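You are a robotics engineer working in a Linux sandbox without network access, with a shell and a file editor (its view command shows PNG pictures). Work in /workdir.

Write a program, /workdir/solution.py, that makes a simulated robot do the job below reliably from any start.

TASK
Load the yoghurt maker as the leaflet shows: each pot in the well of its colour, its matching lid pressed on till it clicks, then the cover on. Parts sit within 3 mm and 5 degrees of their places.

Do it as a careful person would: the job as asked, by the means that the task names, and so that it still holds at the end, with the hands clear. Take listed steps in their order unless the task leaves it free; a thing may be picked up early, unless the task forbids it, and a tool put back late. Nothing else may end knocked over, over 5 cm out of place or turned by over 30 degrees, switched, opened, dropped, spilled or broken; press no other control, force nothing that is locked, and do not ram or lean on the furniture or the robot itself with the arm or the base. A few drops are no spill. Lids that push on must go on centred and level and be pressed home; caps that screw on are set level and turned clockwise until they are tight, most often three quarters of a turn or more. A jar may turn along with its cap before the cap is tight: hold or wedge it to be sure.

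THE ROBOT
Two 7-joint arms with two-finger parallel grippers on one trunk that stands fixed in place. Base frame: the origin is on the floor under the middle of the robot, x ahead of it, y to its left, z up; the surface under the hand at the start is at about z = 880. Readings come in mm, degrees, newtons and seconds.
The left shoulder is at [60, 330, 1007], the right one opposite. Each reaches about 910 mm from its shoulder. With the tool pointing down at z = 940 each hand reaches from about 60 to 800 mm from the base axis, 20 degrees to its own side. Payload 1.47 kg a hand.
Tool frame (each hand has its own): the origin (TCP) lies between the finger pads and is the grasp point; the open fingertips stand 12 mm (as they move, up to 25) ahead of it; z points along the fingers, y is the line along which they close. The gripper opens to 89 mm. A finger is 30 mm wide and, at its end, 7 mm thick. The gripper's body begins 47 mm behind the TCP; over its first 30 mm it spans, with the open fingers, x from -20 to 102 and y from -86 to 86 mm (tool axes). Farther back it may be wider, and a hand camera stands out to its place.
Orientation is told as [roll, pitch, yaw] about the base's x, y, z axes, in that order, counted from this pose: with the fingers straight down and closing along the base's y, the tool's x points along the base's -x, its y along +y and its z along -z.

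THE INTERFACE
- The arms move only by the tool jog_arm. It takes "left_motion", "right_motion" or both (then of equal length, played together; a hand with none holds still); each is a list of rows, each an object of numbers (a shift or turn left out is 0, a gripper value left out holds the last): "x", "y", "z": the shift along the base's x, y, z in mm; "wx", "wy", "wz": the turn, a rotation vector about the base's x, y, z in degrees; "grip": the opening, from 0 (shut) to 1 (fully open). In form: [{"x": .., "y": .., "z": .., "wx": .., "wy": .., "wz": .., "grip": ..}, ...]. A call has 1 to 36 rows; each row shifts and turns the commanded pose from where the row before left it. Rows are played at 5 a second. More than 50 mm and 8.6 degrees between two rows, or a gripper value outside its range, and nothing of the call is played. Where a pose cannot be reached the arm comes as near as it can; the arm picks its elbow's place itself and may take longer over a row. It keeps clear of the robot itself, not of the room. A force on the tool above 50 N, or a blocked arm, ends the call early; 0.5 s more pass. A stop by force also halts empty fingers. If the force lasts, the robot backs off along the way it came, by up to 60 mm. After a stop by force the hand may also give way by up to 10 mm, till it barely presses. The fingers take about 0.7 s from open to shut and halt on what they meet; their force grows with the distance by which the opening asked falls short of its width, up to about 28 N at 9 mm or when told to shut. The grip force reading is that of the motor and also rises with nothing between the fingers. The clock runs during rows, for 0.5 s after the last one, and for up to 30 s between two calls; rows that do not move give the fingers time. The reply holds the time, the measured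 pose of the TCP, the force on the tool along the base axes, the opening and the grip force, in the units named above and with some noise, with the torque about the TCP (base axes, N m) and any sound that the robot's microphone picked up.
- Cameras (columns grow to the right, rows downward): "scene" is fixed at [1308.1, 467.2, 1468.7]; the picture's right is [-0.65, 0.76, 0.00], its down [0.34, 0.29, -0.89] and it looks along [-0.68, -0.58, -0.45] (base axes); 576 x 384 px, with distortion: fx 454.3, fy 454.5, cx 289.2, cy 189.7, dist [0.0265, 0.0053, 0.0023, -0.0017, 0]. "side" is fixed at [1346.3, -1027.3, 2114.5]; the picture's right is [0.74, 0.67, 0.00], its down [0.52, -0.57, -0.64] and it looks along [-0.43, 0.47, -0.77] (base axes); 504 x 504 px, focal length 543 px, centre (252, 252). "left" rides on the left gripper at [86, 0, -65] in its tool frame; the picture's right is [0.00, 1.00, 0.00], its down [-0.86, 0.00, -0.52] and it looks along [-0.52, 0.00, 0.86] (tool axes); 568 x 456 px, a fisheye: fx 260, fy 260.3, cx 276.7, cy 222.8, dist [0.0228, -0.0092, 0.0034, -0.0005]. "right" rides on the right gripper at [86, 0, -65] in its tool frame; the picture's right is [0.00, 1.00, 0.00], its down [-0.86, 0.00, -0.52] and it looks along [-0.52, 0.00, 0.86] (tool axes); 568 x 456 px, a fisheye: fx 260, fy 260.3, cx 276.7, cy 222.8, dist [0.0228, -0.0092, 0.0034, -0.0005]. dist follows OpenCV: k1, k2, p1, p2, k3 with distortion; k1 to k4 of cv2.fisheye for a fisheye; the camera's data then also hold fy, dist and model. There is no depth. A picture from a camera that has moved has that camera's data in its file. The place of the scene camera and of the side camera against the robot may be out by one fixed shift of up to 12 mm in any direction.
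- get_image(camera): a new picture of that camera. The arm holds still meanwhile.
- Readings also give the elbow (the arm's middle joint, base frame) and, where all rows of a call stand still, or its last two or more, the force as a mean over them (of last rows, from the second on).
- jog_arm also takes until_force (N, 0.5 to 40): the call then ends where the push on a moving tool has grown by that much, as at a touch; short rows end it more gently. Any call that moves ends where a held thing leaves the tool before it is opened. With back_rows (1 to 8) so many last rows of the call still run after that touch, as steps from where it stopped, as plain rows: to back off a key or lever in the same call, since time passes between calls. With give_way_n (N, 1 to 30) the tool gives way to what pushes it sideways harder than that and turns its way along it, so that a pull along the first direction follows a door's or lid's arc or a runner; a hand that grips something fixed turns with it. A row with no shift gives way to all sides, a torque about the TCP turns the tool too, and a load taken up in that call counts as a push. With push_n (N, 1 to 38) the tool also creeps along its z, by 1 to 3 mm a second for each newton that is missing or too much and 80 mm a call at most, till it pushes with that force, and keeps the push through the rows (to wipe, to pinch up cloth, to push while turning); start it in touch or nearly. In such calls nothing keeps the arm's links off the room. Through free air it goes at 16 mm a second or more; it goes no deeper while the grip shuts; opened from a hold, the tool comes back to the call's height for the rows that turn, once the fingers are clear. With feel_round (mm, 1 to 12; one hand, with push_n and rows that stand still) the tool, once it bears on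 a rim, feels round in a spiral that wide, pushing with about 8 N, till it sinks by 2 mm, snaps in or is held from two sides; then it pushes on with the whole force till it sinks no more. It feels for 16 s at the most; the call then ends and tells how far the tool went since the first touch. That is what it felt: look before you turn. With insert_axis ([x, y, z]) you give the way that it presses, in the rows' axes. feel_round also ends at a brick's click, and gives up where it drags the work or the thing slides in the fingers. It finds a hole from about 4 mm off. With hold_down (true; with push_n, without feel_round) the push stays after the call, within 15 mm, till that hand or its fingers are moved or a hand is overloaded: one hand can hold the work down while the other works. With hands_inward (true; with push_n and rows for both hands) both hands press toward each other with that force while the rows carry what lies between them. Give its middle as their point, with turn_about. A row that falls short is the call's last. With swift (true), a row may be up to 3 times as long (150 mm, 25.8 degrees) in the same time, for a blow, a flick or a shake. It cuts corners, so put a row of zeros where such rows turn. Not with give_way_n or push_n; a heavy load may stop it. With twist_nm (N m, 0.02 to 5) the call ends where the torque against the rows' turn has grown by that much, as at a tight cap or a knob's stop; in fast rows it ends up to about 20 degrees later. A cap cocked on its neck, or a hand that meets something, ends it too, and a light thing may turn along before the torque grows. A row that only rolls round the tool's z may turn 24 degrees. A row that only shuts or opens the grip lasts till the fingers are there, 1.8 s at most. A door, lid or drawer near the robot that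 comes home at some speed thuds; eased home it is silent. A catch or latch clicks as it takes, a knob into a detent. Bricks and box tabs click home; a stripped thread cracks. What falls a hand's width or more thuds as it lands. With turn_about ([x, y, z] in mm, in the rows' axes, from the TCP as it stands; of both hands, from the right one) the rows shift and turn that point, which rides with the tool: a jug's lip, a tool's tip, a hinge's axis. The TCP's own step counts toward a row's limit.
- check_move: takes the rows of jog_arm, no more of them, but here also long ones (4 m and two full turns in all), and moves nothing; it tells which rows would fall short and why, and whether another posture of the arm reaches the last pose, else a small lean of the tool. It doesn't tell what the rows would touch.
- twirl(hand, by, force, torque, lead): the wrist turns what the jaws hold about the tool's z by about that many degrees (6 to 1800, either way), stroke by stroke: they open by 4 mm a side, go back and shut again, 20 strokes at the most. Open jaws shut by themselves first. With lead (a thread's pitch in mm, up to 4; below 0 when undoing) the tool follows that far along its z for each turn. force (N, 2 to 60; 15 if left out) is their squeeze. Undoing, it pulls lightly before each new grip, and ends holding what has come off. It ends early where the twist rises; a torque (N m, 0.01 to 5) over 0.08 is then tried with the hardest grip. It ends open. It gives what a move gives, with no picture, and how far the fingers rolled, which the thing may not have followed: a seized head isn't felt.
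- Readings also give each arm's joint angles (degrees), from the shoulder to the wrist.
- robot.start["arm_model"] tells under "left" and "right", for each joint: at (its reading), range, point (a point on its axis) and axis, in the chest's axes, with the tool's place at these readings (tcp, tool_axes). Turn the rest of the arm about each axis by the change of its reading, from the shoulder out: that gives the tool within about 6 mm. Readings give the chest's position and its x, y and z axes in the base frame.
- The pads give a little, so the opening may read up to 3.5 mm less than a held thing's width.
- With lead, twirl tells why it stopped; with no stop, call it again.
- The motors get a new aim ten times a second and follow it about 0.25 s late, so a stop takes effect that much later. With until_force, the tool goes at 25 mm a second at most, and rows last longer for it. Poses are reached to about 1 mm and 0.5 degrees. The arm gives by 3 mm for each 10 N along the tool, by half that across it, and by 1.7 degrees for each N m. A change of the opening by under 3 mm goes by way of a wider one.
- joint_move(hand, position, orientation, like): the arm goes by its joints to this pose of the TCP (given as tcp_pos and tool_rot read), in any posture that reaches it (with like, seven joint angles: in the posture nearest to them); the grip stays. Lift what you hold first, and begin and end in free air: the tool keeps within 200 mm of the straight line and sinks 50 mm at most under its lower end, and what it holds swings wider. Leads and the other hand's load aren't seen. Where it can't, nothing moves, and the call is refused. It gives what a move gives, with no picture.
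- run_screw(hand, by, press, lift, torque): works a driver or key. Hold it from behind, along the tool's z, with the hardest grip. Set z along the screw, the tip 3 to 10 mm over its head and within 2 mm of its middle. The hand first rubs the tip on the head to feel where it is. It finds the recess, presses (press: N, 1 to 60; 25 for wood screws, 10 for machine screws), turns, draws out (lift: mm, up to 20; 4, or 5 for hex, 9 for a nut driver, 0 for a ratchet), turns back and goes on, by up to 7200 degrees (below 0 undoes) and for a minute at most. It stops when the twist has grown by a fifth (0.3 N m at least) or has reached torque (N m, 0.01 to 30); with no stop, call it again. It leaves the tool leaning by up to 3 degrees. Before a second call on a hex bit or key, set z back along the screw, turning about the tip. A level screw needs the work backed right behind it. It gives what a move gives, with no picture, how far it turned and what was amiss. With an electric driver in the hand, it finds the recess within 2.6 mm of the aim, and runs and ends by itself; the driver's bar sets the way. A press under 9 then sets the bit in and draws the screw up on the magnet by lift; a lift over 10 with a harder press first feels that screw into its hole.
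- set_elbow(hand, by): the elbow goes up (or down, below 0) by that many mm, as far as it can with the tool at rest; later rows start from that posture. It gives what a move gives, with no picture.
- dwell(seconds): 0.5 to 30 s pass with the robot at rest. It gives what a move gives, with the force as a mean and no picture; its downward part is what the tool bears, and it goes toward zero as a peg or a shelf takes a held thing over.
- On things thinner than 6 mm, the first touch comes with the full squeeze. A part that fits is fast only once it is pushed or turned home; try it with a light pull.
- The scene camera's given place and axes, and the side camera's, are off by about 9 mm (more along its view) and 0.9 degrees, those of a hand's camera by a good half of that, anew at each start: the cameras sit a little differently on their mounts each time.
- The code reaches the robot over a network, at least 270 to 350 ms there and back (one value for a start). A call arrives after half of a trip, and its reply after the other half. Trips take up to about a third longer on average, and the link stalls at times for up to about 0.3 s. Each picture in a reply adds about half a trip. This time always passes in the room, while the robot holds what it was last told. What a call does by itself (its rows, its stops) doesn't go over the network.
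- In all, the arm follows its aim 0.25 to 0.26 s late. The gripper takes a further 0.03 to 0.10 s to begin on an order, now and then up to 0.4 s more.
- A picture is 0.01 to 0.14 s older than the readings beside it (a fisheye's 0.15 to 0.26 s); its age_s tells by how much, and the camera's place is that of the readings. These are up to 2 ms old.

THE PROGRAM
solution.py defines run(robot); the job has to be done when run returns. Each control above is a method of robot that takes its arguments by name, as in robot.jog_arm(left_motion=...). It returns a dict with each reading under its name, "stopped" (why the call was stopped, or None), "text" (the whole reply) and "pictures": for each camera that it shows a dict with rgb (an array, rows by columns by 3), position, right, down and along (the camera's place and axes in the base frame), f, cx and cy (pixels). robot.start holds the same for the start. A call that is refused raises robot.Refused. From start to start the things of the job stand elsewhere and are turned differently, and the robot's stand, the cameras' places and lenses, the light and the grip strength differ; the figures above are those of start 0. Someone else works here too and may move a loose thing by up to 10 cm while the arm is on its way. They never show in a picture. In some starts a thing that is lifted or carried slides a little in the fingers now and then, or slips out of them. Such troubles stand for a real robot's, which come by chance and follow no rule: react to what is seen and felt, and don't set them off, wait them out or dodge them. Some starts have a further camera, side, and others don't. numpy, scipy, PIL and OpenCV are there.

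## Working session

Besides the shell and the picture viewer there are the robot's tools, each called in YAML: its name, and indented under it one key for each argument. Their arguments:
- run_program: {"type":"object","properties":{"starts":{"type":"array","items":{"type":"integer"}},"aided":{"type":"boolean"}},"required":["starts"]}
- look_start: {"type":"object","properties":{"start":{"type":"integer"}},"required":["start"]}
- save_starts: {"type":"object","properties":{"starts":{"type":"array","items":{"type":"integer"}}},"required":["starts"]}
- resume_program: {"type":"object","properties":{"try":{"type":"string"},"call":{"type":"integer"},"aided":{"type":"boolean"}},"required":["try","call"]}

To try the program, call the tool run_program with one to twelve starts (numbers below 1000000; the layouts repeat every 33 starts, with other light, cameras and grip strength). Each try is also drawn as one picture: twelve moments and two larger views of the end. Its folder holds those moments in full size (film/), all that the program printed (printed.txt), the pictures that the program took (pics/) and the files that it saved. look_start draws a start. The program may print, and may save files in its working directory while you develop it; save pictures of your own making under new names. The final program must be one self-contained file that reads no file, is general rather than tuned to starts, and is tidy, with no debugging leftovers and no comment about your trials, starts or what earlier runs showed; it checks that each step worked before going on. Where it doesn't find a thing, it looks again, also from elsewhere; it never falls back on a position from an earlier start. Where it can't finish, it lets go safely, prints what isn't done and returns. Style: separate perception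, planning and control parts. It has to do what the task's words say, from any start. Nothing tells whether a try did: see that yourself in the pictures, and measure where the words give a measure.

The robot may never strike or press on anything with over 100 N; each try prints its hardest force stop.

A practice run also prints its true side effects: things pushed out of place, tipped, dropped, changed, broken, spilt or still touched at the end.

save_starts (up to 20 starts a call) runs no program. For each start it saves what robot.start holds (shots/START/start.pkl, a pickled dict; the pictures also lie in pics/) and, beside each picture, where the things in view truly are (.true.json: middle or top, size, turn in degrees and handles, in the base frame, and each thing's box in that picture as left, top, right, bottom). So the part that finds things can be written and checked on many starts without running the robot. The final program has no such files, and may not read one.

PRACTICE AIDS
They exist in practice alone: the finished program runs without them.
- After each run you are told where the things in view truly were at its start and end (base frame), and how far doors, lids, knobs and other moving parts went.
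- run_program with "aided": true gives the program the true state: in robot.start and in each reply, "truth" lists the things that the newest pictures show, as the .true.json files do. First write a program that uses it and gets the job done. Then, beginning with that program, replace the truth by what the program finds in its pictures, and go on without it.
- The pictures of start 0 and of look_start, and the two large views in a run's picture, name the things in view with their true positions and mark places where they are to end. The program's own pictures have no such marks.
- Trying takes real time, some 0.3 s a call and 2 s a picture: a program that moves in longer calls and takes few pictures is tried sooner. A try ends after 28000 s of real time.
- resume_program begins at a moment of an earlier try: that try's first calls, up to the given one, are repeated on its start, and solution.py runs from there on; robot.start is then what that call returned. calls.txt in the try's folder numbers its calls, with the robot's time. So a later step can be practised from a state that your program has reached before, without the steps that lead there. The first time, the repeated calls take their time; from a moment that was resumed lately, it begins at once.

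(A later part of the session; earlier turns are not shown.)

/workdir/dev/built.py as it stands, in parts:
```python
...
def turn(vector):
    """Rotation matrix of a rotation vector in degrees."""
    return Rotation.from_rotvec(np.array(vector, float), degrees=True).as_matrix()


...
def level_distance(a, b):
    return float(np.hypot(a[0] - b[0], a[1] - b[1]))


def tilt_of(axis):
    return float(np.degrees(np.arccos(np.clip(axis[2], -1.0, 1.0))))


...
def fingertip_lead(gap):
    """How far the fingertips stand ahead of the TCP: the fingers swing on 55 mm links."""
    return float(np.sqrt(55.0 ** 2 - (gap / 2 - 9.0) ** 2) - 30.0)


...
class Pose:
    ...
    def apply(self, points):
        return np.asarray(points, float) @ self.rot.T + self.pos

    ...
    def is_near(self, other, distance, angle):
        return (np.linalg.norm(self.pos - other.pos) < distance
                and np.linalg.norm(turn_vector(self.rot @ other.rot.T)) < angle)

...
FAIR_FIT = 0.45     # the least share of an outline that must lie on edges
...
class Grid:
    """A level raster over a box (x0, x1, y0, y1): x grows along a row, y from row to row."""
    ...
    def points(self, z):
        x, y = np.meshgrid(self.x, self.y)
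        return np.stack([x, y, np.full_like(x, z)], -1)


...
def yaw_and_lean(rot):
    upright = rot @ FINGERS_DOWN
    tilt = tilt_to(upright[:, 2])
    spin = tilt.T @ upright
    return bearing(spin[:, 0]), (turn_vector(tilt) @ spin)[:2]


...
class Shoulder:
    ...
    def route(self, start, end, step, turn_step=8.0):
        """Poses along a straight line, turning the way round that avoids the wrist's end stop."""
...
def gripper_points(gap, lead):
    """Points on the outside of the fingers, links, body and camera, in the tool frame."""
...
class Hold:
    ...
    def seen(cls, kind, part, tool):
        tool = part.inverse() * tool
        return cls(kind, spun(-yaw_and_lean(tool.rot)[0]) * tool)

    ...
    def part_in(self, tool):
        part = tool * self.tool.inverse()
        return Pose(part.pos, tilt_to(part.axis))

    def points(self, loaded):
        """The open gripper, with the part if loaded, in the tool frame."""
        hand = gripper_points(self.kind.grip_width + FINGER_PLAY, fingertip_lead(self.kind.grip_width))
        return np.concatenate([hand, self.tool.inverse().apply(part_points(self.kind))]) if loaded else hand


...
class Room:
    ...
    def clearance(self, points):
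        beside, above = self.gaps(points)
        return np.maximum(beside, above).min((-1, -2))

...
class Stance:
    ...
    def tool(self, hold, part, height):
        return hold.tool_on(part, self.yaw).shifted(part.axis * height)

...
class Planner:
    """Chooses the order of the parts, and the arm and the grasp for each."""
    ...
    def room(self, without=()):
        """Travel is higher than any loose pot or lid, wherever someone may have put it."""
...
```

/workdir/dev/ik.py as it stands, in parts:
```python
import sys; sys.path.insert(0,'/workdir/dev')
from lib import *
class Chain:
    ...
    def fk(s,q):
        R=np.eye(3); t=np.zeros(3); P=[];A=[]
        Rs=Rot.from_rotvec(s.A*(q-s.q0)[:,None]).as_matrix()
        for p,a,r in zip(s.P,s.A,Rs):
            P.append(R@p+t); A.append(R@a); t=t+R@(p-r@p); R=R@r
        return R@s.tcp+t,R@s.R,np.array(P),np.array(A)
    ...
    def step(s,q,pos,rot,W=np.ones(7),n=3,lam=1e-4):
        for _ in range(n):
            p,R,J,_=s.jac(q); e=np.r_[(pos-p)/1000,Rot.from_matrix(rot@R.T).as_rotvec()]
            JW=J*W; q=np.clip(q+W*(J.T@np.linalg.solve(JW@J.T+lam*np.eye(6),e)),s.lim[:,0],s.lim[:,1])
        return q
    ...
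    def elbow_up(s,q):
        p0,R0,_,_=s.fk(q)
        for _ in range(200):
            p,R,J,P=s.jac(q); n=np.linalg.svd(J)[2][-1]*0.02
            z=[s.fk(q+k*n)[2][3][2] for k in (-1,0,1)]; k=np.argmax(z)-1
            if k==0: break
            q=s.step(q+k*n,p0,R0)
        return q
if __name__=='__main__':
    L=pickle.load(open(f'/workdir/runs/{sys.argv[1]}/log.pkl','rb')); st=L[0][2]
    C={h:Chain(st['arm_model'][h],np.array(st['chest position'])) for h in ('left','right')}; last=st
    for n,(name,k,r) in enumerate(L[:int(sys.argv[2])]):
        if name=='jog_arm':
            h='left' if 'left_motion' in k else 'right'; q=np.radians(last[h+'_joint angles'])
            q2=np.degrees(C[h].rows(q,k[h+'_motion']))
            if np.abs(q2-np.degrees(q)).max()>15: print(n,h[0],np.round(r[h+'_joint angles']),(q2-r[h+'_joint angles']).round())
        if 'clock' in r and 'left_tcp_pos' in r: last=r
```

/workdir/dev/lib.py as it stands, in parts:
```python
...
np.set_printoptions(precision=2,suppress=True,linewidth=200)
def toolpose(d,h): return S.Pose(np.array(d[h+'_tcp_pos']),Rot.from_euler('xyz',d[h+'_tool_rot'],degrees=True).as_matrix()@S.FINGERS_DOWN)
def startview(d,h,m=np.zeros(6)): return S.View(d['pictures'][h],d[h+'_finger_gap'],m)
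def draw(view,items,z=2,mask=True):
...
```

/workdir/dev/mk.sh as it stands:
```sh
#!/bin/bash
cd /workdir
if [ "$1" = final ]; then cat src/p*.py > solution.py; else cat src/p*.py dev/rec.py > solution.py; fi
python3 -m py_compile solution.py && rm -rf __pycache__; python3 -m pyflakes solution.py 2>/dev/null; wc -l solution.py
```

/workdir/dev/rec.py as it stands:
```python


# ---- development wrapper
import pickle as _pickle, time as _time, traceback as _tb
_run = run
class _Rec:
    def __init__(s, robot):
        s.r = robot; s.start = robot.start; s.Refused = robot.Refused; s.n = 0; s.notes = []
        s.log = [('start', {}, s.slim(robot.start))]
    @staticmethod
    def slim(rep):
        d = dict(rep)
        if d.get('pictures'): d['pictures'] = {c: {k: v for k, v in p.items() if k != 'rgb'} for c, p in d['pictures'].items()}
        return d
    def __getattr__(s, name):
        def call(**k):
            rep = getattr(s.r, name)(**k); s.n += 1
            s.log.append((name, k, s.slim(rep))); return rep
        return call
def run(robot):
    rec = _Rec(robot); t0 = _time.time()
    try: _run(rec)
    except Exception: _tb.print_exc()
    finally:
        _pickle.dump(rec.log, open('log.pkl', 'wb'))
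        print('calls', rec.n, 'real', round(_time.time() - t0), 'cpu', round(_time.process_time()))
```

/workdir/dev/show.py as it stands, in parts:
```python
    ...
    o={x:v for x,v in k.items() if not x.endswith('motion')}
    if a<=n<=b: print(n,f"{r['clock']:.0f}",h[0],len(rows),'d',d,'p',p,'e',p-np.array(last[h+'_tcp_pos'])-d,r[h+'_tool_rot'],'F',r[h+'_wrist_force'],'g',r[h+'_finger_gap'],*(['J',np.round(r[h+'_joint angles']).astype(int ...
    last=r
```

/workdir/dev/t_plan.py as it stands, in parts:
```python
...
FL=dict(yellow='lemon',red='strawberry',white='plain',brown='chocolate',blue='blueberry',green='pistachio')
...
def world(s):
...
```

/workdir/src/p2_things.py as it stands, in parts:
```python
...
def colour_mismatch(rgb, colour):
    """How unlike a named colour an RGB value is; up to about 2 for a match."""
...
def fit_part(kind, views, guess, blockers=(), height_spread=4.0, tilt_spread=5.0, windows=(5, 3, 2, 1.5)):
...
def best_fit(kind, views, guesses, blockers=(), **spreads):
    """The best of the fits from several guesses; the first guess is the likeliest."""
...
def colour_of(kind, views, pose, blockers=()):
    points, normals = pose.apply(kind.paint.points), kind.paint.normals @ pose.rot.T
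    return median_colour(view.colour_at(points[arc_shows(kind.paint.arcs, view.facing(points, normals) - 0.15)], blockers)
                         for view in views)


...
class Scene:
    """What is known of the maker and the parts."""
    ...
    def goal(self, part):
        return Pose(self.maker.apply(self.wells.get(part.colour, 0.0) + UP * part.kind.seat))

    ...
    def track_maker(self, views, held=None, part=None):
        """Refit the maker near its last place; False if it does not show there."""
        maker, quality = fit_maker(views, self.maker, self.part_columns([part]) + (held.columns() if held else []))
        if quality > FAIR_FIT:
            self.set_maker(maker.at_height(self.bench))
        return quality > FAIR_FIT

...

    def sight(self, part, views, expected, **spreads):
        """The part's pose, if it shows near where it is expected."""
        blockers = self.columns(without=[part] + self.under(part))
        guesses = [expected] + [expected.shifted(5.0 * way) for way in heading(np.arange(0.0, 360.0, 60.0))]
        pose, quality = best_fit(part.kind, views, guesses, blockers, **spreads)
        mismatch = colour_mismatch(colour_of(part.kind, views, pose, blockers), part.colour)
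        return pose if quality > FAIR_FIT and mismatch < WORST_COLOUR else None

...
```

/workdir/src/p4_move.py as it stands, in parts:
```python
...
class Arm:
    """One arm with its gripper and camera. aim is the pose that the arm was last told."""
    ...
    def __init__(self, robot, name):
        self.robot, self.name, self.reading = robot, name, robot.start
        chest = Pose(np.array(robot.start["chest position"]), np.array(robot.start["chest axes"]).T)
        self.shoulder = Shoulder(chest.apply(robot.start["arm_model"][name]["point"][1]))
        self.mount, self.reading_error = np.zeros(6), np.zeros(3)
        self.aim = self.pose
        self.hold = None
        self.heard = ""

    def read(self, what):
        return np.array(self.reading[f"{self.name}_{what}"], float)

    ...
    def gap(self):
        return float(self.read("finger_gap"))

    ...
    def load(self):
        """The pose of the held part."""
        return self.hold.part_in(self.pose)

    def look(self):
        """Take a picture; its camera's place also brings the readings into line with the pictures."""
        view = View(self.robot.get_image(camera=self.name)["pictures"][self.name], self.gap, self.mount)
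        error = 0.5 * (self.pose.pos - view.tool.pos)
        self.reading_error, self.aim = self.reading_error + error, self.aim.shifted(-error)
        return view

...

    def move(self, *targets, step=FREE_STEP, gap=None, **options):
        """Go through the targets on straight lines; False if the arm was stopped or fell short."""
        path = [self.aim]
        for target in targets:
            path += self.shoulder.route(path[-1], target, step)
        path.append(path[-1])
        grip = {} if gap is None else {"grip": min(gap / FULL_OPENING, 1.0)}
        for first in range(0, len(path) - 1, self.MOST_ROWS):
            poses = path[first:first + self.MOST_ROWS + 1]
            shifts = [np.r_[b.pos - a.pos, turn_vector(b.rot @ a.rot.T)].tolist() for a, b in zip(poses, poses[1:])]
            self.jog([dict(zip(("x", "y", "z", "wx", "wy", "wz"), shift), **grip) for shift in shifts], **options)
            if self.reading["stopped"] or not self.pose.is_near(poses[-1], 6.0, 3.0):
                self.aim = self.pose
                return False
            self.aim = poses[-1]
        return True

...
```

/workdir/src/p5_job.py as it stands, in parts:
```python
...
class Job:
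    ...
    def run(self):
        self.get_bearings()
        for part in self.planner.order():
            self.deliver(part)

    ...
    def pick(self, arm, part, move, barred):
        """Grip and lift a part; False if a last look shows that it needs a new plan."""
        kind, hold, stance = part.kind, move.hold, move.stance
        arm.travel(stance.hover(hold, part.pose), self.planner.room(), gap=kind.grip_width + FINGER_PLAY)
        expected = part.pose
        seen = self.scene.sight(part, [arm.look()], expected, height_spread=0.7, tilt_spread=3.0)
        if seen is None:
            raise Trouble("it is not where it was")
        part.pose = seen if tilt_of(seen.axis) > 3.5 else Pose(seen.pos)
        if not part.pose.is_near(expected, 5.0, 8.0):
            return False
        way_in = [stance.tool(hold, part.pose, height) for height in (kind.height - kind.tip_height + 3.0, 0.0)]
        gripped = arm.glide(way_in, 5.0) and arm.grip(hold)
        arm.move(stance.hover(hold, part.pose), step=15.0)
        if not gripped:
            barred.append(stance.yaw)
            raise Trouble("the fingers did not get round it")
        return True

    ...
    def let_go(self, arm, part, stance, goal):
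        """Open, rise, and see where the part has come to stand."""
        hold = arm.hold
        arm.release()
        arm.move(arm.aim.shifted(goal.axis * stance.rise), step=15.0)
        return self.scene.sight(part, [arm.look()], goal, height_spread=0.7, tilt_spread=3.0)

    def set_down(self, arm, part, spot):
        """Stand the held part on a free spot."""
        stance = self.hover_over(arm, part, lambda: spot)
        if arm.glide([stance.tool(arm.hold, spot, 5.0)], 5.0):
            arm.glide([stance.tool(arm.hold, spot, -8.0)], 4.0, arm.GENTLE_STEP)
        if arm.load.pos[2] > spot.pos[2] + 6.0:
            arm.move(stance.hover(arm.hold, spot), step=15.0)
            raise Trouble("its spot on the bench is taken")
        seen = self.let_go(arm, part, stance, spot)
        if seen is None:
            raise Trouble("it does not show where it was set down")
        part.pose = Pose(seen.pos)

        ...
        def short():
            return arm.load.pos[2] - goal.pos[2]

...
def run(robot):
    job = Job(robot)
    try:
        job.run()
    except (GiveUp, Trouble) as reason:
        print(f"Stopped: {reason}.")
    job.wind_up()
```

```bash
cd /workdir && python3 - <<'E'
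p='/workdir/src/p4_move.py'; s=open(p).read()
s=s.replace('''    def move(self, *targets, step=FREE_STEP, gap=None, **options):
        """Go through the targets on straight lines; False if the arm was stopped or fell short."""
        path = [self.aim]
        for target in targets:
            path += self.shoulder.route(path[-1], target, step)
''','''    def raise_elbow(self):
        """An elbow that has drifted aside would drive the first joint into its stop on a long move."""
        if abs(self.read("joint angles")[2]) > 20.0:
            self.reading = self.robot.set_elbow(hand=self.name, by=200.0)

    def move(self, *targets, step=FREE_STEP, gap=None, **options):
        """Go through the targets on straight lines; False if the arm was stopped or fell short."""
        if level_distance(self.aim.pos, targets[-1].pos) > 80.0:
            self.raise_elbow()
        path = [self.aim]
        for target in targets:
            path += self.shoulder.route(path[-1], target, step)
''')
open(p,'w').write(s)
p='/workdir/src/p5_job.py'; s=open(p).read()
s=s.replace('''        seen = self.scene.sight(part, [arm.look()], expected, height_spread=0.7, tilt_spread=3.0)
''','''        seen = self.scene.sight(part, arm.look(), expected)
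''').replace('''        part.pose = seen if tilt_of(seen.axis) > 3.5 else Pose(seen.pos)
        if not part.pose.is_near(expected, 5.0, 8.0):
''','''        part.pose = seen
        if level_distance(seen.pos, expected.pos) > 5.0:
''').replace('''self.scene.sight(part, [arm.look()], goal, height_spread=0.7, tilt_spread=3.0)''','self.scene.sight(part, arm.look(), goal)').replace('part.pose = Pose(seen.pos)','part.pose = seen')
open(p,'w').write(s)
p='/workdir/src/p2_things.py'; s=open(p).read()
s=s.replace('''    def sight(self, part, views, expected, **spreads):
        """The part's pose, if it shows near where it is expected."""''','''    def sight(self, part, view, expected):
        """The part's pose, if it shows near where it is expected; one view cannot tell height or tilt anew."""''')
s=s.replace('''best_fit(part.kind, views, guesses, blockers, **spreads)
        mismatch = colour_mismatch(colour_of(part.kind, views, pose''','''best_fit(part.kind, [view], guesses, blockers, height_spread=0.3, tilt_spread=0.1)
        mismatch = colour_mismatch(colour_of(part.kind, [view], pose''')
s=s.replace('''                if quality > FAIR_FIT:
                    found.append''','''                if tilt_of(pose.axis) < 4.0:
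                    pose, quality = fit_part(kind, views, Pose(pose.pos), columns, tilt_spread=0.001, windows=(3, 1.5))
                if quality > FAIR_FIT:
                    found.append''')
open(p,'w').write(s)
E
cat > dev/mock.py <<'E'
"""Kinematic mock with true perception: checks reach, joint stops and clearance of whole plans."""
import sys,time,os; sys.path.insert(0,'/workdir/dev')
from lib import *
from ik import Chain
from t_plan import world,FL
class Mock:
    class Refused(Exception): pass
    def __init__(s,n):
        d,T=load(n); s.T=T; s.d=d; s.C={h:Chain(d['arm_model'][h],np.array(d['chest position'])) for h in ('left','right')}
        s.q={h:np.radians(d[h+'_joint angles']) for h in s.C}; s.gap={h:88.9 for h in s.C}; s.cmd={h:s.C[h].fk(s.q[h])[:2] for h in s.C}
        s.start=dict(s.reply(),**{k:d[k] for k in ('arm_model','chest position','chest axes')}); s.calls=0; s.rows=0; s.worst={}; s.job=None; s.elb=0
        s.obst=[(n,t) for n,t in T.items() if 'yoghurt' not in n and 'pot lid' not in n and 'size' in t]
    def reply(s,stopped=None,**k):
        r=dict(stopped=stopped,text='',clock=0,**k)
        for h in s.C:
            p,R,P,_=s.C[h].fk(s.q[h]); r[h+'_tcp_pos']=p; r[h+'_tool_rot']=Rot.from_matrix(R@S.FINGERS_DOWN).as_euler('xyz',degrees=True)
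            r[h+'_joint angles']=np.degrees(s.q[h]); r[h+'_finger_gap']=s.gap[h]; r[h+'_wrist_force']=[0,0,0]
        return r
    def note(s,k,v,what=''):
        if k not in s.worst or v<s.worst[k][0]: s.worst[k]=(round(float(v)),what,s.calls)
    def set_elbow(s,hand,by):
        s.calls+=1; s.elb+=1; s.q[hand]=s.C[hand].elbow_up(s.q[hand]); return s.reply()
    def jog_arm(s,until_force=None,**k):
        h='left' if 'left_motion' in k else 'right'; s.calls+=1; C=s.C[h]; arm=s.job.arms[h]; rows=k[h+'_motion']; assert 1<=len(rows)<=36
        for r in rows:
            d=np.array([r.get(a,0) for a in 'xyz']); w=np.array([r.get('w'+a,0) for a in 'xyz']); assert np.linalg.norm(d)<=50 and np.linalg.norm(w)<=8.6,(d,w); s.rows+=1
            if 'grip' in r: s.gap[h]=r['grip']*88.9 if r['grip'] else s.part.kind.grip_width
            p,R=s.cmd[h]
            for _ in range(2): p=p+d/2; R=S.turn(w/2)@R; s.q[h]=C.step(s.q[h],p,R)
            s.cmd[h]=p,R; fp,fR,P,_=C.fk(s.q[h]); tool=S.Pose(fp,fR)
            m=np.degrees(np.minimum(s.q[h]-C.lim[:,0],C.lim[:,1]-s.q[h])); s.note('joint',m.min(),f'{h[0]}J{m.argmin()+1}'); s.note('miss',-np.linalg.norm(fp-p)); s.note('elbow z',P[3][2])
            pts=arm.hold.points(True) if arm.hold else S.gripper_points(s.gap[h],S.fingertip_lead(s.gap[h])); pts=tool.apply(pts)
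            for n,t in s.obst:
                l=np.abs((pts-t['centre'])@S.turn([0,0,t.get('yaw',0)]))-np.array(t['size'])/2; s.note('thing',np.linalg.norm(np.maximum(l,0),axis=1).min(),n)
            if s.job.scene and np.linalg.norm(d[:2])>3: s.note('travel',s.job.planner.room([s.part] if arm.hold or until_force else []).clearance(pts),str(s.part))
            if until_force and arm.hold:
                foot=arm.hold.part_in(tool).pos; sc=s.job.scene
                inside=S.level_distance(foot,sc.maker.pos)<100; floor=sc.goal(s.part).pos[2] if inside else 880
                if foot[2]<floor:
                    s.cmd[h]=p+[0,0,floor-foot[2]],R; s.q[h]=C.step(s.q[h],*s.cmd[h]); return s.reply('touch',**(dict(heard=['snap']) if inside and until_force>10 else {}))
        return s.reply()
def simulate(n):
    M=Mock(n); c,wells,P,T=world(n); M.part=None; out=[]
    class V:
        def __init__(s,pic=None,gap=0,mount=None,tool=None): s.tool=tool; s.picture=None; s.gap=0
        def mounted(s,m): return s
    S.View=V; S.Arm.look=lambda a:V(tool=a.pose); mk=S.Pose(c)
    S.search_maker=lambda *a:mk; S.calibrate=lambda *a:(np.zeros(6),mk,1.); S.well_colours=lambda *a:{k:w-c for k,w in wells.items()}
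    def find(sc,views):
        for p in sc.parts:
            if p.pose is None: p.pose=P[p.kind,p.colour or None]
        sc.spots=S.Grid(S.HANDOVER_AREA,10).points(880).reshape(-1,3); b=T.get('board'); sc.bare_reach=np.clip(np.min([p.pose.pos[0] for p in sc.parts if p.pose.pos[2]>885]+[600])-50-sc.spots[:,0],0,100)
    S.Scene.find_parts=find; S.Scene.find_maker=S.Scene.track_maker=lambda *a,**k:True
    S.Scene.sight=lambda sc,part,v,e:e; S.sight_in_hand=lambda k,v,e:e
    def choose(pl,part,*a):
        m=CH(pl,part,*a); M.part=part; pit=round(S.yaw_and_lean(m.hold.tool.rot)[1][1])
        if m.spot or pit or m.cost>3 or m.hand=='left': out.append(f"{part.kind.name[0]}{part.colour[:3]}{'>' if m.spot else ':'}{m.hand[0]}{pit or ''}({m.cost:.1f})")
        return m
    S.Planner.choose=choose
    job=M.job=S.Job(M)
    try: job.run(); res='done'
    except (S.GiveUp,S.Trouble) as e: res='FAIL '+str(e)
    print(n,res,M.calls,'calls',M.elb,'elbow',M.rows,'rows',' '.join(f'{k}={v[0]}{"/"+v[1] if v[1] else ""}@{v[2]}' for k,v in M.worst.items()),*(out if os.environ.get('V') else []),flush=True)
CH=S.Planner.choose
if __name__=='__main__':
    for n in map(int,sys.argv[1:]): simulate(n)
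E
python3 -c "
import sys; sys.path.insert(0,'dev')
from geo import *
d,T=load(0); print(T['citrus press'], T['white pot lid'])"; time V=1 python3 dev/mock.py 0 3
```

```text
{'name': 'citrus press', 'centre': [891.0, -360.0, 988.0], 'size': [156.0, 282.0, 216.0], 'yaw': -90.0, 'tilt': 0, 'foot_top_z': [880.0, 1096.0], 'box': [47, 289, 140, 399]} {'name': 'white pot lid', 'centre': [604.0, 290.0, 897.0], 'size': [58.0, 58.0, 16.0], 'yaw': -33.0, 'tilt': 0, 'foot_top_z': [889.0, 905.0], 'box': [307, 257, 337, 283]}
red pot: the right arm did not get where it was sent; looking again
0 FAIL the right arm did not get where it was sent 53 calls 12 elbow 380 rows joint=0/rJ3@4 miss=-549@51 elbow z=880@52 thing=91/citrus press@13 travel=-43/red pot@53 pyel>l-4(2.3)
3 done 216 calls 16 elbow 1494 rows joint=18/rJ7@4 miss=0@216 elbow z=1183@118 travel=10/cover@211 pred:r-12(3.0) pyel>l16(5.1) pyel:r-4(1.1) pwhi>r-24(3.7) pgre>l-4(1.7) pbro:r8(1.7) pblu:r-12(2.4) lred:r4(1.1) lyel:r-4(0.7) c:r-4(0.4)
real	0m52.331s
user	0m44.465s
sys	0m8.063s
```

```bash
cd /workdir && python3 - <<'E'
p='/workdir/src/p4_move.py'; s=open(p).read()
s=s.replace('''        """An elbow that has drifted aside would drive the first joint into its stop on a long move."""
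        if abs(self.read("joint angles")[2]) > 20.0:
''','''        """An elbow that has drifted aside would drive the first joint into its stop on a long move.

        So would raising it from far round the back; that waits till the hand is nearer.
        """
        _, forward, aside = self.read("joint angles")[:3]
        if abs(aside) > 20.0 and (forward > 0.0 or abs(aside) < 65.0):
''')
open(p,'w').write(s)
E
dev/mk.sh; (V=1 python3 dev/mock.py $(seq 0 16) > /tmp/mockA.txt 2>&1 &) ; sleep 1; (V=1 python3 dev/mock.py $(seq 17 32) > /tmp/mockB.txt 2>&1 &); sleep 2
```

```text
1375 solution.py
```

run_program:
  starts: [0]
  aided: true

```text
start 0: the program ran to its end; ended at 1200 s after 535 calls; force stops 0; side effects: none; picture: runs/009_start0/film.png
truly, at the start (base frame, mm): yoghurt maker middle [603.0, -184.0, 905.0], turned -92.0 degrees; plain yoghurt pot middle [697.0, 89.0, 925.0], turned -92.0 degrees; strawberry yoghurt pot middle [349.0, 239.0, 916.0], turned -144.0 degrees; lemon yoghurt pot middle [691.0, 271.0, 925.0], turned -78.0 degrees; pistachio yoghurt pot middle [397.0, -25.0, 916.0], turned -14.0 degrees; blueberry yoghurt pot middle [697.0, 3.0, 925.0], turned -83.0 degrees; chocolate yoghurt pot middle [697.0, 175.0, 925.0], turned -101.0 degrees; yoghurt maker cover middle [591.0, -444.0, 927.0], turned -84.0 degrees; white pot lid middle [604.0, 290.0, 897.0], turned -33.0 degrees; red pot lid middle [523.0, 3.0, 897.0], turned 90.0 degrees; yellow pot lid middle [610.0, 3.0, 897.0], turned 90.0 degrees; green pot lid middle [577.0, 172.0, 897.0], turned 22.0 degrees; blue pot lid middle [610.0, 89.0, 897.0], turned 90.0 degrees; brown pot lid middle [485.0, 134.0, 897.0], turned -135.0 degrees; reamer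 middle [920.0, -360.0, 1051.0], turned to 0.0 degrees (shut 0.0, open 90.0); citrus press middle [891.0, -360.0, 988.0], turned -90.0 degrees
truly, at the end (base frame, mm): yoghurt maker middle [603.0, -184.0, 905.0], turned -92.0 degrees; plain yoghurt pot middle [603.0, -255.0, 940.0], turned 13.0 degrees; strawberry yoghurt pot middle [667.0, -222.0, 940.0], turned 144.0 degrees; lemon yoghurt pot middle [670.0, -151.0, 940.0], turned -164.0 degrees; pistachio yoghurt pot middle [608.0, -112.0, 940.0], turned -34.0 degrees; blueberry yoghurt pot middle [545.0, -145.0, 940.0], turned -119.0 degrees; chocolate yoghurt pot middle [542.0, -217.0, 940.0], turned 160.0 degrees; yoghurt maker cover middle [578.0, -423.0, 927.0], turned -87.0 degrees; white pot lid middle [603.0, -255.0, 973.0], turned 44.0 degrees; red pot lid middle [667.0, -222.0, 973.0], turned -38.0 degrees; yellow pot lid middle [670.0, -151.0, 973.0], turned 75.0 degrees; green pot lid middle [608.0, -112.0, 973.0], turned -1.0 degrees; blue pot lid middle [545.0, -145.0, 973.0], turned -10.0 degrees; brown pot lid middle [542.0, -217.0, 973.0], turned 167.0 degrees; lever middle [662.0, 420.0, 1069.0], turned to 0.1 degrees (shut 0.0, open 85.0); walnut middle [508.0, 552.0, 903.0], turned -54.0 degrees
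truly, parts that move: reamer turns from 0 (shut) to 90 (open) degrees: 0 at the start, 0 to 0 on the way, 0 at the end; lever turns from 0 (shut) to 85 (open) degrees: 0.1 at the start, 0.1 to 0.1 on the way, 0.1 at the end; switch turns from -7 (shut) to 7 (open) degrees: -7 at the start, -7 to -7 on the way, -7 at the end; sandwich press switch turns from -7 (shut) to 7 (open) degrees: -7 at the start, -7 to -7 on the way, -7 at the end; second upper bench drawer from the left slides from 0 (shut) to 405 (open) mm: 0 at the start, 0 to 0 on the way, 0 at the end; third upper bench drawer from the left slides from 0 (shut) to 405 (open) mm: 0 at the start, 0 to 0 on the way, 0 at the end
cover: the maker is not where it was; looking again
cover: the maker is not where it was; looking again
cover: the maker is not where it was; looking again
cover: the maker is not where it was; looking again
cover: the maker is not where it was; looking again
cover: the maker is not where it was; looking again
cover: it slipped out of the fingers; looking again
cover: the maker is not where it was; looking again
Stopped: the cover would not go to its place.
calls 535 real 2417 cpu 204
```

```bash
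cd /workdir; cat /tmp/mockA.txt /tmp/mockB.txt | cut -c1-330; python3 dev/replay.py 009_start0 > /tmp/r009.txt 2>&1; grep -v plan /tmp/r009.txt | cut -c1-120 | head -130
```

```text
0 done 245 calls 22 elbow 1616 rows joint=23/rJ7@9 miss=0@245 elbow z=1156@197 thing=18/citrus press@161 travel=10/cover@240 pyel>l-4(2.3) pwhi>l12(3.4) pblu>l-16(2.8) pbro>l-4(1.9) lwhi>l-4(2.0) lgre:r-12(2.0) lblu:r-4(0.8)
1 done 230 calls 18 elbow 1556 rows joint=21/rJ7@195 miss=0@230 elbow z=1194@72 travel=10/cover@225 pyel>l-4(2.4) pred>l(1.9) pwhi:r-4(1.0) pgre>l-4(1.8) pblu:r-12(2.3) pbro>l-4(1.9)
2 done 201 calls 12 elbow 1368 rows joint=24/rJ7@6 miss=0@201 elbow z=1168@115 travel=10/cover@196 pwhi>l16(3.4) pred:r12(2.1) pyel:l-8(1.8) pbro>l-12(2.1) pblu:r-8(1.7) pgre:l12(2.5)
3 done 216 calls 16 elbow 1494 rows joint=18/rJ7@4 miss=0@216 elbow z=1183@118 travel=10/cover@211 pred:r-12(3.0) pyel>l16(5.1) pyel:r-4(1.1) pwhi>r-24(3.7) pgre>l-4(1.7) pbro:r8(1.7) pblu:r-12(2.4) lred:r4(1.1) lyel:r-4(0.7) c:r-4(0.4)
4 done 225 calls 12 elbow 1539 rows joint=20/rJ7@31 miss=0@225 elbow z=1165@195 travel=10/cover@220 pyel>l-4(2.5) pred>l(1.9) pwhi>l-16(2.6) pgre:l-12(2.4) pbro>l-4(2.0) lgre:r-4(0.6) lblu:r-4(0.8)
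5 done 221 calls 20 elbow 1420 rows joint=24/rJ7@35 miss=0@221 elbow z=1162@189 travel=10/cover@216 pwhi>l-12(2.5) pyel:l-4(1.5) pbro>l-4(2.1) pgre:l8(1.3) lwhi>l(2.6) lyel:l-4(0.6) lblu:r-4(0.6) lgre:r-4(0.5)
6 done 215 calls 16 elbow 1419 rows joint=22/rJ7@180 miss=0@215 elbow z=1165@156 travel=10/cover@210 pyel>l-4(2.5) pwhi>l-12(2.2) pgre>l(1.7) pblu:r-12(2.4) lwhi:r8(2.0)
7 done 222 calls 11 elbow 1495 rows joint=23/rJ7@9 miss=0@222 elbow z=1168@200 travel=10/cover@217 pyel>l-4(2.5) pred>l(1.9) pgre:l-12(2.4) pblu>l-16(2.8) pbro>l-4(1.9) lgre:r8(1.4) lbro:r4(0.9)
8 done 231 calls 20 elbow 1519 rows joint=21/rJ7@188 miss=0@231 elbow z=1190@56 travel=10/cover@226 pyel>l-4(2.5) pred:r-4(0.8) pwhi>l12(3.6) pgre>l(1.6) pblu:r-12(2.3) pbro>l-4(1.9)
9 done 226 calls 15 elbow 1517 rows joint=21/rJ7@131 miss=0@226 elbow z=1175@166 travel=10/cover@221 pyel>l-4(2.5) pred>l(1.9) pwhi:r-8(1.2) pgre>l(1.7) pbro>l-4(1.9)
10 done 259 calls 24 elbow 1727 rows joint=23/rJ7@130 miss=-1@224 elbow z=1110@224 travel=10/cover@254 pyel>l-12(4.4) pyel:r-12(1.9) pred:r8(1.7) pwhi>l-16(2.7) pgre>l(1.7) pblu>l-24(3.7) pbro>l(1.6) lyel:r-16(3.4) lred:r8(1.5) lwhi>l-4(2.0) lgre:r-12(2.0) lblu:r12(2.3) c:r-4(0.4)
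11 done 243 calls 20 elbow 1636 rows joint=21/rJ7@208 miss=0@243 elbow z=1193@197 travel=10/cover@238 pyel>l-4(2.5) pred>l(1.9) pwhi>l12(3.5) pgre>l(1.7) pblu:r-12(2.3) pbro>l-4(1.9)
12 done 239 calls 16 elbow 1582 rows joint=23/rJ7@9 miss=0@239 elbow z=1166@204 travel=10/cover@234 pyel>l(1.6) pwhi>l12(3.4) pgre:l-12(2.9) pblu>l-16(2.8) pbro>l-4(1.9) lwhi>l(1.8) lgre:r-8(1.0) lblu:r-4(0.8)
13 done 215 calls 14 elbow 1460 rows joint=24/rJ7@8 miss=0@215 elbow z=1173@134 travel=10/cover@210 pwhi>l12(3.4) pred:l-12(2.3) pyel>l-4(2.4) pbro>l-8(1.9) pblu:r-12(2.0) lwhi:l-12(2.8)
14 done 213 calls 16 elbow 1387 rows joint=18/rJ7@177 miss=0@213 elbow z=1193@44 travel=10/cover@208 pyel>l-8(2.3) pred:r-8(1.8) pwhi>r-20(3.2) pgre>l-4(1.8) pblu:r-8(1.4)
15 done 254 calls 19 elbow 1720 rows joint=20/rJ7@32 miss=0@254 elbow z=1190@76 travel=10/cover@249 pyel>l-4(2.5) pred>l(1.9) pwhi>l-16(2.9) pgre>l(1.7) pbro>l-4(1.9) lwhi>l-4(1.9)
16 done 214 calls 15 elbow 1401 rows joint=21/rJ7@174 miss=0@214 elbow z=1167@144 travel=10/cover@209 pyel>l-4(2.3) pwhi>l12(3.5) pgre:r12(2.6) pblu:r-12(2.2) lwhi:r8(1.8) lgre>l-4(1.9)
17 done 227 calls 16 elbow 1479 rows joint=23/rJ7@36 miss=0@227 elbow z=1188@195 travel=10/cover@222 pyel>l-4(1.9) pred>l(1.9) pgre>l(1.7) pblu:r-12(2.3) pbro>l-4(1.9)
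18 done 220 calls 19 elbow 1442 rows joint=23/rJ7@7 miss=0@220 elbow z=1162@185 travel=10/cover@215 pred>l-4(2.4) pwhi>l12(3.6) pgre:r-4(1.5) pblu:r-12(2.3) pbro>l-8(1.9) lwhi:r8(2.2) lblu:r-4(1.0)
19 done 222 calls 13 elbow 1499 rows joint=18/rJ7@187 miss=0@222 elbow z=1183@164 travel=10/cover@217 pyel>l-8(2.5) pred>l(2.0) pwhi>r16(3.6) pblu:r-8(1.2) pbro>l-8(1.9) lwhi:r-4(1.6)
20 done 228 calls 13 elbow 1532 rows joint=24/rJ7@8 miss=0@228 elbow z=1160@181 travel=10/cover@223 pyel>l-8(2.0) pbro>l-4(1.8) pbro:r-4(0.5) pblu:r-8(1.3) pgre>l-4(2.3) lwhi:l-8(1.1) lbro:r-4(0.6) lblu:r12(2.8) lgre>l(1.8)
21 done 259 calls 24 elbow 1730 rows joint=23/rJ7@8 miss=0@259 elbow z=1172@239 travel=10/cover@254 pyel>l-4(2.4) pred>l(1.9) pwhi>l12(3.4) pgre:l-12(2.0) pblu>l-16(2.8) pbro>l-4(1.9) lwhi>l(1.8) lbro:r12(2.9)
22 done 223 calls 14 elbow 1482 rows joint=16/rJ7@186 miss=0@223 elbow z=1181@163 travel=10/cover@218 pyel>l-8(2.5) pred:r-8(1.8) pwhi>r16(3.6) pgre>l-4(1.8) pbro>l-8(1.9)
23 done 227 calls 24 elbow 1475 rows joint=16/rJ7@169 miss=0@227 elbow z=1161@137 travel=10/cover@222 pyel>l-4(2.5) pred>l(1.8) pwhi>l-8(2.7) pgre:l-8(1.1) pblu:l-12(2.0) pbro:l8(2.6) lyel:r-8(1.1) lred:r-4(1.1) lgre:l-4(0.7) lblu:l(0.3)
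24 done 226 calls 15 elbow 1503 rows joint=20/rJ7@57 miss=0@226 elbow z=1157@132 travel=10/cover@221 pyel>l-4(2.5) pred>l(1.9) pblu:l-12(2.3) pbro>l-4(1.9) lyel:r-8(1.6) lwhi>l-4(1.9) lgre:r-4(0.5)
25 done 241 calls 18 elbow 1607 rows joint=23/rJ7@8 miss=0@241 elbow z=1164@211 travel=10/cover@236 pyel>l-4(2.5) pred>l(2.0) pwhi>l-8(2.1) pgre>l(1.7) pblu:r-12(2.1) lwhi>l(1.9) lgre:r-4(0.5) lblu:r-4(0.8)
26 done 214 calls 15 elbow 1400 rows joint=20/rJ7@31 miss=0@214 elbow z=1168@158 travel=10/cover@209 pyel>l-4(2.3) pgre>l-4(1.8) pblu:r-12(2.3) pbro>l-4(1.9) lwhi:r8(1.7)
27 done 250 calls 15 elbow 1745 rows joint=22/rJ7@139 miss=0@250 elbow z=1152@156 travel=10/cover@245 pyel>l-12(3.1) pyel:r-8(1.0) pred>l(1.8) pred:r-4(0.6) pwhi>l16(3.3) pgre>l-4(1.8) pblu>l-24(4.2) lyel:r-8(1.0) lred:r4(0.7) lwhi>l(1.9) lgre:r-12(2.0) lblu:r12(2.3)
28 done 229 calls 18 elbow 1502 rows joint=22/rJ7@108 miss=0@229 elbow z=1187@198 travel=10/cover@224 pyel>l-4(2.4) pred:r-4(0.9) pwhi>l12(3.6) pgre>l-4(1.8) pblu:r-12(2.3) pbro>l-4(1.9)
29 done 223 calls 12 elbow 1519 rows joint=20/rJ7@188 miss=0@223 elbow z=1176@164 travel=10/cover@218 pyel>l-4(2.5) pred>l(1.9) pwhi:r-12(2.3) pgre>l(1.7) pbro>l-4(1.8) lwhi:r-8(2.5)
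30 done 210 calls 13 elbow 1396 rows joint=18/rJ7@175 miss=0@210 elbow z=1167@148 travel=10/cover@205 pyel>l-8(2.5) pwhi>r-20(3.2) pgre>l(1.7) pbro:r-4(0.6)
31 done 228 calls 17 elbow 1527 rows joint=17/rJ7@186 miss=0@228 elbow z=1192@46 travel=10/cover@223 pyel>l-4(2.5) pred:r4(1.5) pwhi>l12(3.4) pgre>l(1.7) pblu:r-8(1.3) pbro>l-4(1.8)
32 done 228 calls 17 elbow 1506 rows joint=20/rJ7@68 miss=0@228 elbow z=1184@123 travel=10/cover@223 pyel>l-4(2.4) pwhi>l-16(2.6) pgre>l(1.7) pblu:r-8(1.2) pbro:r-12(2.1) lwhi>l-4(2.0)
34 found mounts [-0.3  4.  -0.4  0.3 -0.1  0.2] [-4.8  3.  -5.1  0.2 -0.  -0.3]
36 sight yellow pot OK q 0.84 d [-0.3  1.9 -0.1] err [0.2 1.5 1. ] tilt 0.0/0
42  hand yellow pot OK q 0.98 d [-0.   1.6 -1. ] err [2.2 1.7 1. ] tilt 0.5/0
47 sight yellow pot OK q 0.85 d [-0.4  0.5 -0.1] err [1.6 1.5 1.4] tilt 0.0/0
51 sight yellow pot OK q 0.87 d [-1.1 -0.9 -0. ] err [0.5 0.6 1.4] tilt 0.0/0
58  hand yellow pot OK q 0.95 d [0.2 0.1 0.3] err [0.6 0.8 1.3] tilt 0.3/0
58  maker q 0.91 [0.3 0.2 0.1] [ 606.  -183.2  881.5] 27.82
64 sight yellow pot OK q 0.86 d [ 0.6 -0.6 -0. ] err [0.2 0.7 1.5] tilt 0.0/0
66 sight red pot OK q 0.85 d [-0.  -0.4  0. ] err [0.5 1.1 0.6] tilt 0.0/0
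73  hand red pot OK q 0.96 d [0.3 0.  1.3] err [-0.1  0.7  1.3] tilt 0.1/0
73  maker q 0.96 [-0.1 -0.3 -0.2] [ 605.8 -183.5  881.2] 27.79
79 sight red pot OK q 0.90 d [-0.2  1.   0. ] err [-0.4  1.1  1.5] tilt 0.0/0
83 sight white pot OK q 0.60 d [-0.2 -0.7 -0. ] err [-0.7 -0.5  1.2] tilt 0.0/0
89  hand white pot OK q 0.93 d [ 0.6  1.5 -2.5] err [1.8 1.5 0.1] tilt 0.4/0
94 sight white pot OK q 0.79 d [-0.5 -0.  -0.1] err [1.5 1.  1.4] tilt 0.0/0
97 sight white pot OK q 0.87 d [-1.4 -0.7 -0. ] err [0.1 0.2 1.4] tilt 0.0/0
103  hand white pot OK q 0.90 d [0.2 0.  0.3] err [0.5 0.2 1.1] tilt 0.6/0
103  maker q 0.95 [-0.   0.1 -0.1] [ 605.8 -183.4  881.4] 27.81
109 sight white pot OK q 0.84 d [ 0.7  0.6 -0. ] err [-0.2  0.3  1.4] tilt 0.0/0
111 sight green pot OK q 0.87 d [-0.1 -0.1  0. ] err [0.5 0.8 1.1] tilt 0.0/0
117  hand green pot OK q 0.93 d [-1.7  0.9  1.3] err [-0.   0.5  1.9] tilt 0.4/0
117  maker q 0.91 [-0.1  0.1  0.3] [ 605.7 -183.3  881.7] 27.83
123 sight green pot OK q 0.91 d [1.4 0.1 0. ] err [0.8 0.7 1.5] tilt 0.0/0
126 sight blue pot OK q 0.94 d [ 1.7  1.2 -0.1] err [1.6 1.6 1.3] tilt 0.0/0
132  hand blue pot OK q 1.00 d [ 0.6  1.6 -0.7] err [2.7 1.5 1.1] tilt 0.2/0
137 sight blue pot OK q 0.88 d [-0.3 -0.9 -0.1] err [1.7 1.1 1.4] tilt 0.0/0
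141 sight blue pot OK q 0.85 d [-1.2 -1.1 -0. ] err [0.5 0.  1.4] tilt 0.0/0
147  hand blue pot OK q 0.93 d [-0.8  0.3 -2. ] err [0.4 0.9 2.1] tilt 0.4/0
147  maker q 0.82 [0.1 0.4 0.3] [ 605.7 -182.9  881.8] 27.89
153 sight blue pot OK q 0.94 d [ 0.1  0.8 -0. ] err [-0.1  1.2  1.5] tilt 0.0/0
157 sight brown pot OK q 0.83 d [ 0.5  1.9 -0.1] err [0.7 1.9 0.8] tilt 0.0/0
163  hand brown pot OK q 0.91 d [0.8 1.3 1.3] err [2.4 1.  0.7] tilt 0.7/0
168 sight brown pot OK q 0.86 d [ 0.1 -0.1 -0.1] err [2.1 0.9 1.4] tilt 0.0/0
171 sight brown pot OK q 0.84 d [-1.6 -0.8  0. ] err [0.6 0.1 1.4] tilt 0.0/0
178  hand brown pot OK q 0.90 d [0.2 0.1 0.6] err [0.4 0.5 1.9] tilt 0.1/0
178  maker q 0.85 [ 0.2 -0.5  0.4] [ 605.9 -183.4  881.9] 27.85
185 sight brown pot OK q 0.78 d [-1.3 -0.1 -0. ] err [-0.   0.9  1.4] tilt 0.0/0
187 sight yellow lid OK q 0.94 d [0.7 0.1 0.1] err [0.7 0.3 1.1] tilt 0.0/0
193  hand yellow lid OK q 0.95 d [0.1 0.1 0.4] err [0.5 0.2 1.7] tilt 0.7/0
193  maker q 0.83 [-0.1 -0.3  0.4] [ 605.8 -183.7  881.9] 27.76
200 sight yellow lid OK q 0.88 d [ 0.5 -0.8  0. ] err [0.  0.1 1.7] tilt 0.0/0
202 sight red lid OK q 1.00 d [ 0.4  0.2 -0.1] err [1.1 0.6 0.6] tilt 0.0/0
208  hand red lid OK q 0.90 d [0.2 0.1 0. ] err [-0.8  0.5  0.4] tilt 0.7/1
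208  maker q 0.84 [-0.3  0.3  0.2] [ 605.5 -183.4  881.6] 27.78
215 sight red lid OK q 0.87 d [ 0.2 -0.3 -0.1] err [-0.4 -0.1  1.5] tilt 0.0/0
218 sight white lid OK q 0.81 d [-1.7  1.9 -0.1] err [-0.7  1.8  1.1] tilt 0.0/0
224  hand white lid OK q 0.95 d [-0.3  1.6 -1. ] err [2.1 1.2 0.1] tilt 0.6/1
229 sight white lid OK q 0.75 d [-1.5 -1.   0. ] err [1.5 1.  1.6] tilt 0.0/0
232 sight white lid OK q 0.71 d [-1.6  0.4  0. ] err [-0.2  1.4  1.7] tilt 0.0/0
238  hand white lid OK q 0.92 d [-0.2 -0.2 -0.6] err [-0.3 -0.   1.6] tilt 0.7/1
238  maker q 0.81 [-0.1 -0.2  0.1] [ 605.3 -183.6  881.6] 27.79
245 sight white lid OK q 0.77 d [ 0.1  0.9 -0. ] err [-0.4  0.4  1.6] tilt 0.0/0
247 sight green lid OK q 0.96 d [0.6 1.  0.1] err [1.2 0.6 0.8] tilt 0.0/0
254  hand green lid OK q 0.98 d [-1.2  0.5  0.2] err [0.6 0.6 0.9] tilt 1.9/2
254  maker q 0.83 [0.2 0.3 0.1] [ 605.5 -183.3  881.6] 27.78
261 sight green lid OK q 0.96 d [-0.5  0.4 -0.1] err [-0.2  1.   1.5] tilt 0.0/0
263 sight blue lid OK q 0.98 d [0.6 0.8 0. ] err [0.9 0.7 1.3] tilt 0.0/0
269  hand blue lid OK q 0.90 d [ 0.1 -0.4  1.1] err [ 0.2 -0.3  1. ] tilt 0.5/0
269  maker q 0.84 [ 0.1 -0.2  0.1] [ 605.7 -183.5  881.6] 27.75
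276 sight blue lid OK q 0.79 d [0.5 0.4 0.1] err [0.3 0.2 1.7] tilt 0.0/0
278 sight brown lid OK q 0.94 d [-0.6 -0.3 -0. ] err [0.9 0.8 0.7] tilt 0.0/0
285  hand brown lid OK q 0.90 d [-0.4  1.1  1. ] err [-0.   0.1  1.5] tilt 0.9/0
285  maker q 0.84 [-0.   0.1  0.2] [ 605.6 -183.5  881.6] 27.74
292 sight brown lid OK q 0.87 d [ 0.8  0.  -0.1] err [0.7 0.  1.5] tilt 0.0/0
294 sight cover OK q 0.84 d [-0.3  1.6 -0. ] err [0.3 0.6 1. ] tilt 0.0/0
300  hand cover OK q 0.73 d [ 1.3 -0.3  0.6] err [-0.3  0.8  1.9] tilt 0.9/1
300  maker q 0.00 [0. 0. 0.] [ 605.6 -183.5  881.5] 27.74
302  hand cover OK q 0.70 d [ 0.   1.  -0.5] err [0.3 0.6 0.6] tilt 1.1/1
307 sight cover OK q 0.86 d [1.2 0.4 0.2] err [0.4 1.  1.2] tilt 0.1/0
cover: the maker is not where it was; looking again
323  maker q 0.82 [-0.1 -0.2 -0. ] [ 605.5 -183.7  881.5] 27.78
323 found mounts [-0.3  4.  -0.4  0.3 -0.1  0.2] [-4.8  3.  -5.1  0.2 -0.  -0.3]
325 sight cover OK q 0.88 d [-0.1  1.4 -0. ] err [0.6 1.1 1.1] tilt 0.0/0
331  hand cover OK q 0.70 d [ 2.1 -0.5  0.2] err [0.3 0.3 1.3] tilt 0.5/0
331  maker q 0.00 [0. 0. 0.] [ 605.5 -183.7  881.5] 27.78
333  hand cover OK q 0.71 d [ 0.2  0.7 -0.2] err [0.2 1.  1.2] tilt 0.8/1
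338 sight cover OK q 0.86 d [ 0.7 -1.2 -0.1] err [0.3 0.9 1. ] tilt 0.0/0
cover: the maker is not where it was; looking again
355  maker q 0.83 [ 0.3 -0.2 -0. ] [ 605.8 -183.9  881.4] 27.8
355 found mounts [-0.3  4.  -0.4  0.3 -0.1  0.2] [-4.8  3.  -5.1  0.2 -0.  -0.3]
357 sight cover OK q 0.85 d [-0.5  2.  -0.1] err [0.  0.9 0.9] tilt 0.0/0
363  hand cover OK q 0.76 d [ 0.9 -0.6  0.1] err [0.6 0.8 1.8] tilt 0.3/0
363  maker q 0.00 [0. 0. 0.] [ 605.8 -183.9  881.5] 27.8
365  hand cover OK q 0.82 d [-0.5  0.6 -3.1] err [-0.5  0.7  1.1] tilt 0.9/1
370 sight cover OK q 0.84 d [ 1.  -0.6  0. ] err [0.  0.3 0.9] tilt 0.0/0
cover: the maker is not where it was; looking again
386  maker q 0.79 [-0.4  0.   0.1] [ 605.4 -183.8  881.6] 27.83
386 found mounts [-0.3  4.  -0.4  0.3 -0.1  0.2] [-4.8  3.  -5.1  0.2 -0.  -0.3]
388 sight cover OK q 0.84 d [-0.6  1.8  0.1] err [-0.3  0.6  0.8] tilt 0.0/0
394  hand cover OK q 0.74 d [ 1.9 -0.9  1.2] err [0.2 0.2 1.4] tilt 0.6/0
394  maker q 0.00 [0. 0. 0.] [ 605.4 -183.8  881.5] 27.83
396  hand cover OK q 0.73 d [-0.   1.  -0.4] err [-0.1  1.   0.8] tilt 0.9/1
401 sight cover OK q 0.84 d [ 1.1 -0.1  0.2] err [-0.3  0.5  0.9] tilt 0.1/0
cover: the maker is not where it was; looking again
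417  maker q 0.82 [ 0.2  0.  -0.1] [ 605.6 -183.8  881.4] 27.81
417 found mounts [-0.3  4.  -0.4  0.3 -0.1  0.2] [-4.8  3.  -5.1  0.2 -0.  -0.3]
419 sight cover OK q 0.85 d [-0.2  1.6 -0. ] err [-0.1  0.4  0.8] tilt 0.0/0
425  hand cover OK q 0.73 d [-0.3 -0.1  0.1] err [0.9 0.7 1.7] tilt 0.7/0
425  maker q 0.00 [0. 0. 0.] [ 605.6 -183.8  881.5] 27.81
427  hand cover OK q 0.71 d [-0. -0. -0.] err [ 0.5 -0.2  1.1] tilt 0.3/1
432 sight cover OK q 0.83 d [ 0.6 -0.1  0. ] err [0.5 0.3 0.9] tilt 0.1/0
cover: the maker is not where it was; looking again
449  maker q 0.82 [ 0.1 -0.2 -0.1] [ 605.7 -184.   881.4] 27.84
449 found mounts [-0.3  4.  -0.4  0.3 -0.1  0.2] [-4.8  3.  -5.1  0.2 -0.  -0.3]
451 sight cover OK q 0.87 d [-0.2  2.1 -0.2] err [0.2 0.8 1. ] tilt 0.0/0
457  hand cover OK q 0.75 d [ 0.9 -1.   0.5] err [0.1 1.1 1.6] tilt 0.8/1
457  maker q 0.00 [0. 0. 0.] [ 605.7 -184.   881.5] 27.84
459  hand cover OK q 0.71 d [-0.1  0.9 -0.4] err [0.3 0.4 1.2] tilt 1.4/1
464 sight cover OK q 0.86 d [0.1 0.5 0. ] err [0.4 0.3 1.1] tilt 0.1/0
cover: the maker is not where it was; looking again
480  maker q 0.81 [-0.1  0.3 -0. ] [ 605.5 -183.7  881.4] 27.81
480 found mounts [-0.3  4.  -0.4  0.3 -0.1  0.2] [-4.8  3.  -5.1  0.2 -0.  -0.3]
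482 sight cover OK q 0.82 d [0.1 1.2 0.1] err [ 0.4 -0.1  1.1] tilt 0.0/0
cover: it slipped out of the fingers; looking again
503  maker q 0.82 [-0.  -0.1  0.1] [ 605.5 -183.8  881.5] 27.77
503 found mounts [-0.3  4.  -0.4  0.3 -0.1  0.2] [-4.8  3.  -5.1  0.2 -0.  -0.3]
505 sight cover OK q 0.84 d [-0.4  1.1 -0. ] err [-0.3  1.   0.9] tilt 0.0/0
511  hand cover OK q 0.70 d [ 0.8 -0.7  1.8] err [0.4 0.7 1.9] tilt 0.3/0
511  maker q 0.00 [0. 0. 0.] [ 605.5 -183.8  881.5] 27.77
513  hand cover OK q 0.70 d [-0.6  0.3 -2.8] err [0.8 0.3 1.2] tilt 1.2/1
518 sight cover OK q 0.84 d [ 0.4 -0.2  0.1] err [0.1 0.8 1. ] tilt 0.1/0
cover: the maker is not where it was; looking again
534  maker q 0.81 [ 0.  0. -0.] [ 605.5 -183.7  881.4] 27.8
534 found mounts [-0.3  4.  -0.4  0.3 -0.1  0.2] [-4.8  3.  -5.1  0.2 -0.  -0.3]
STOP the cover would not go to its place
```

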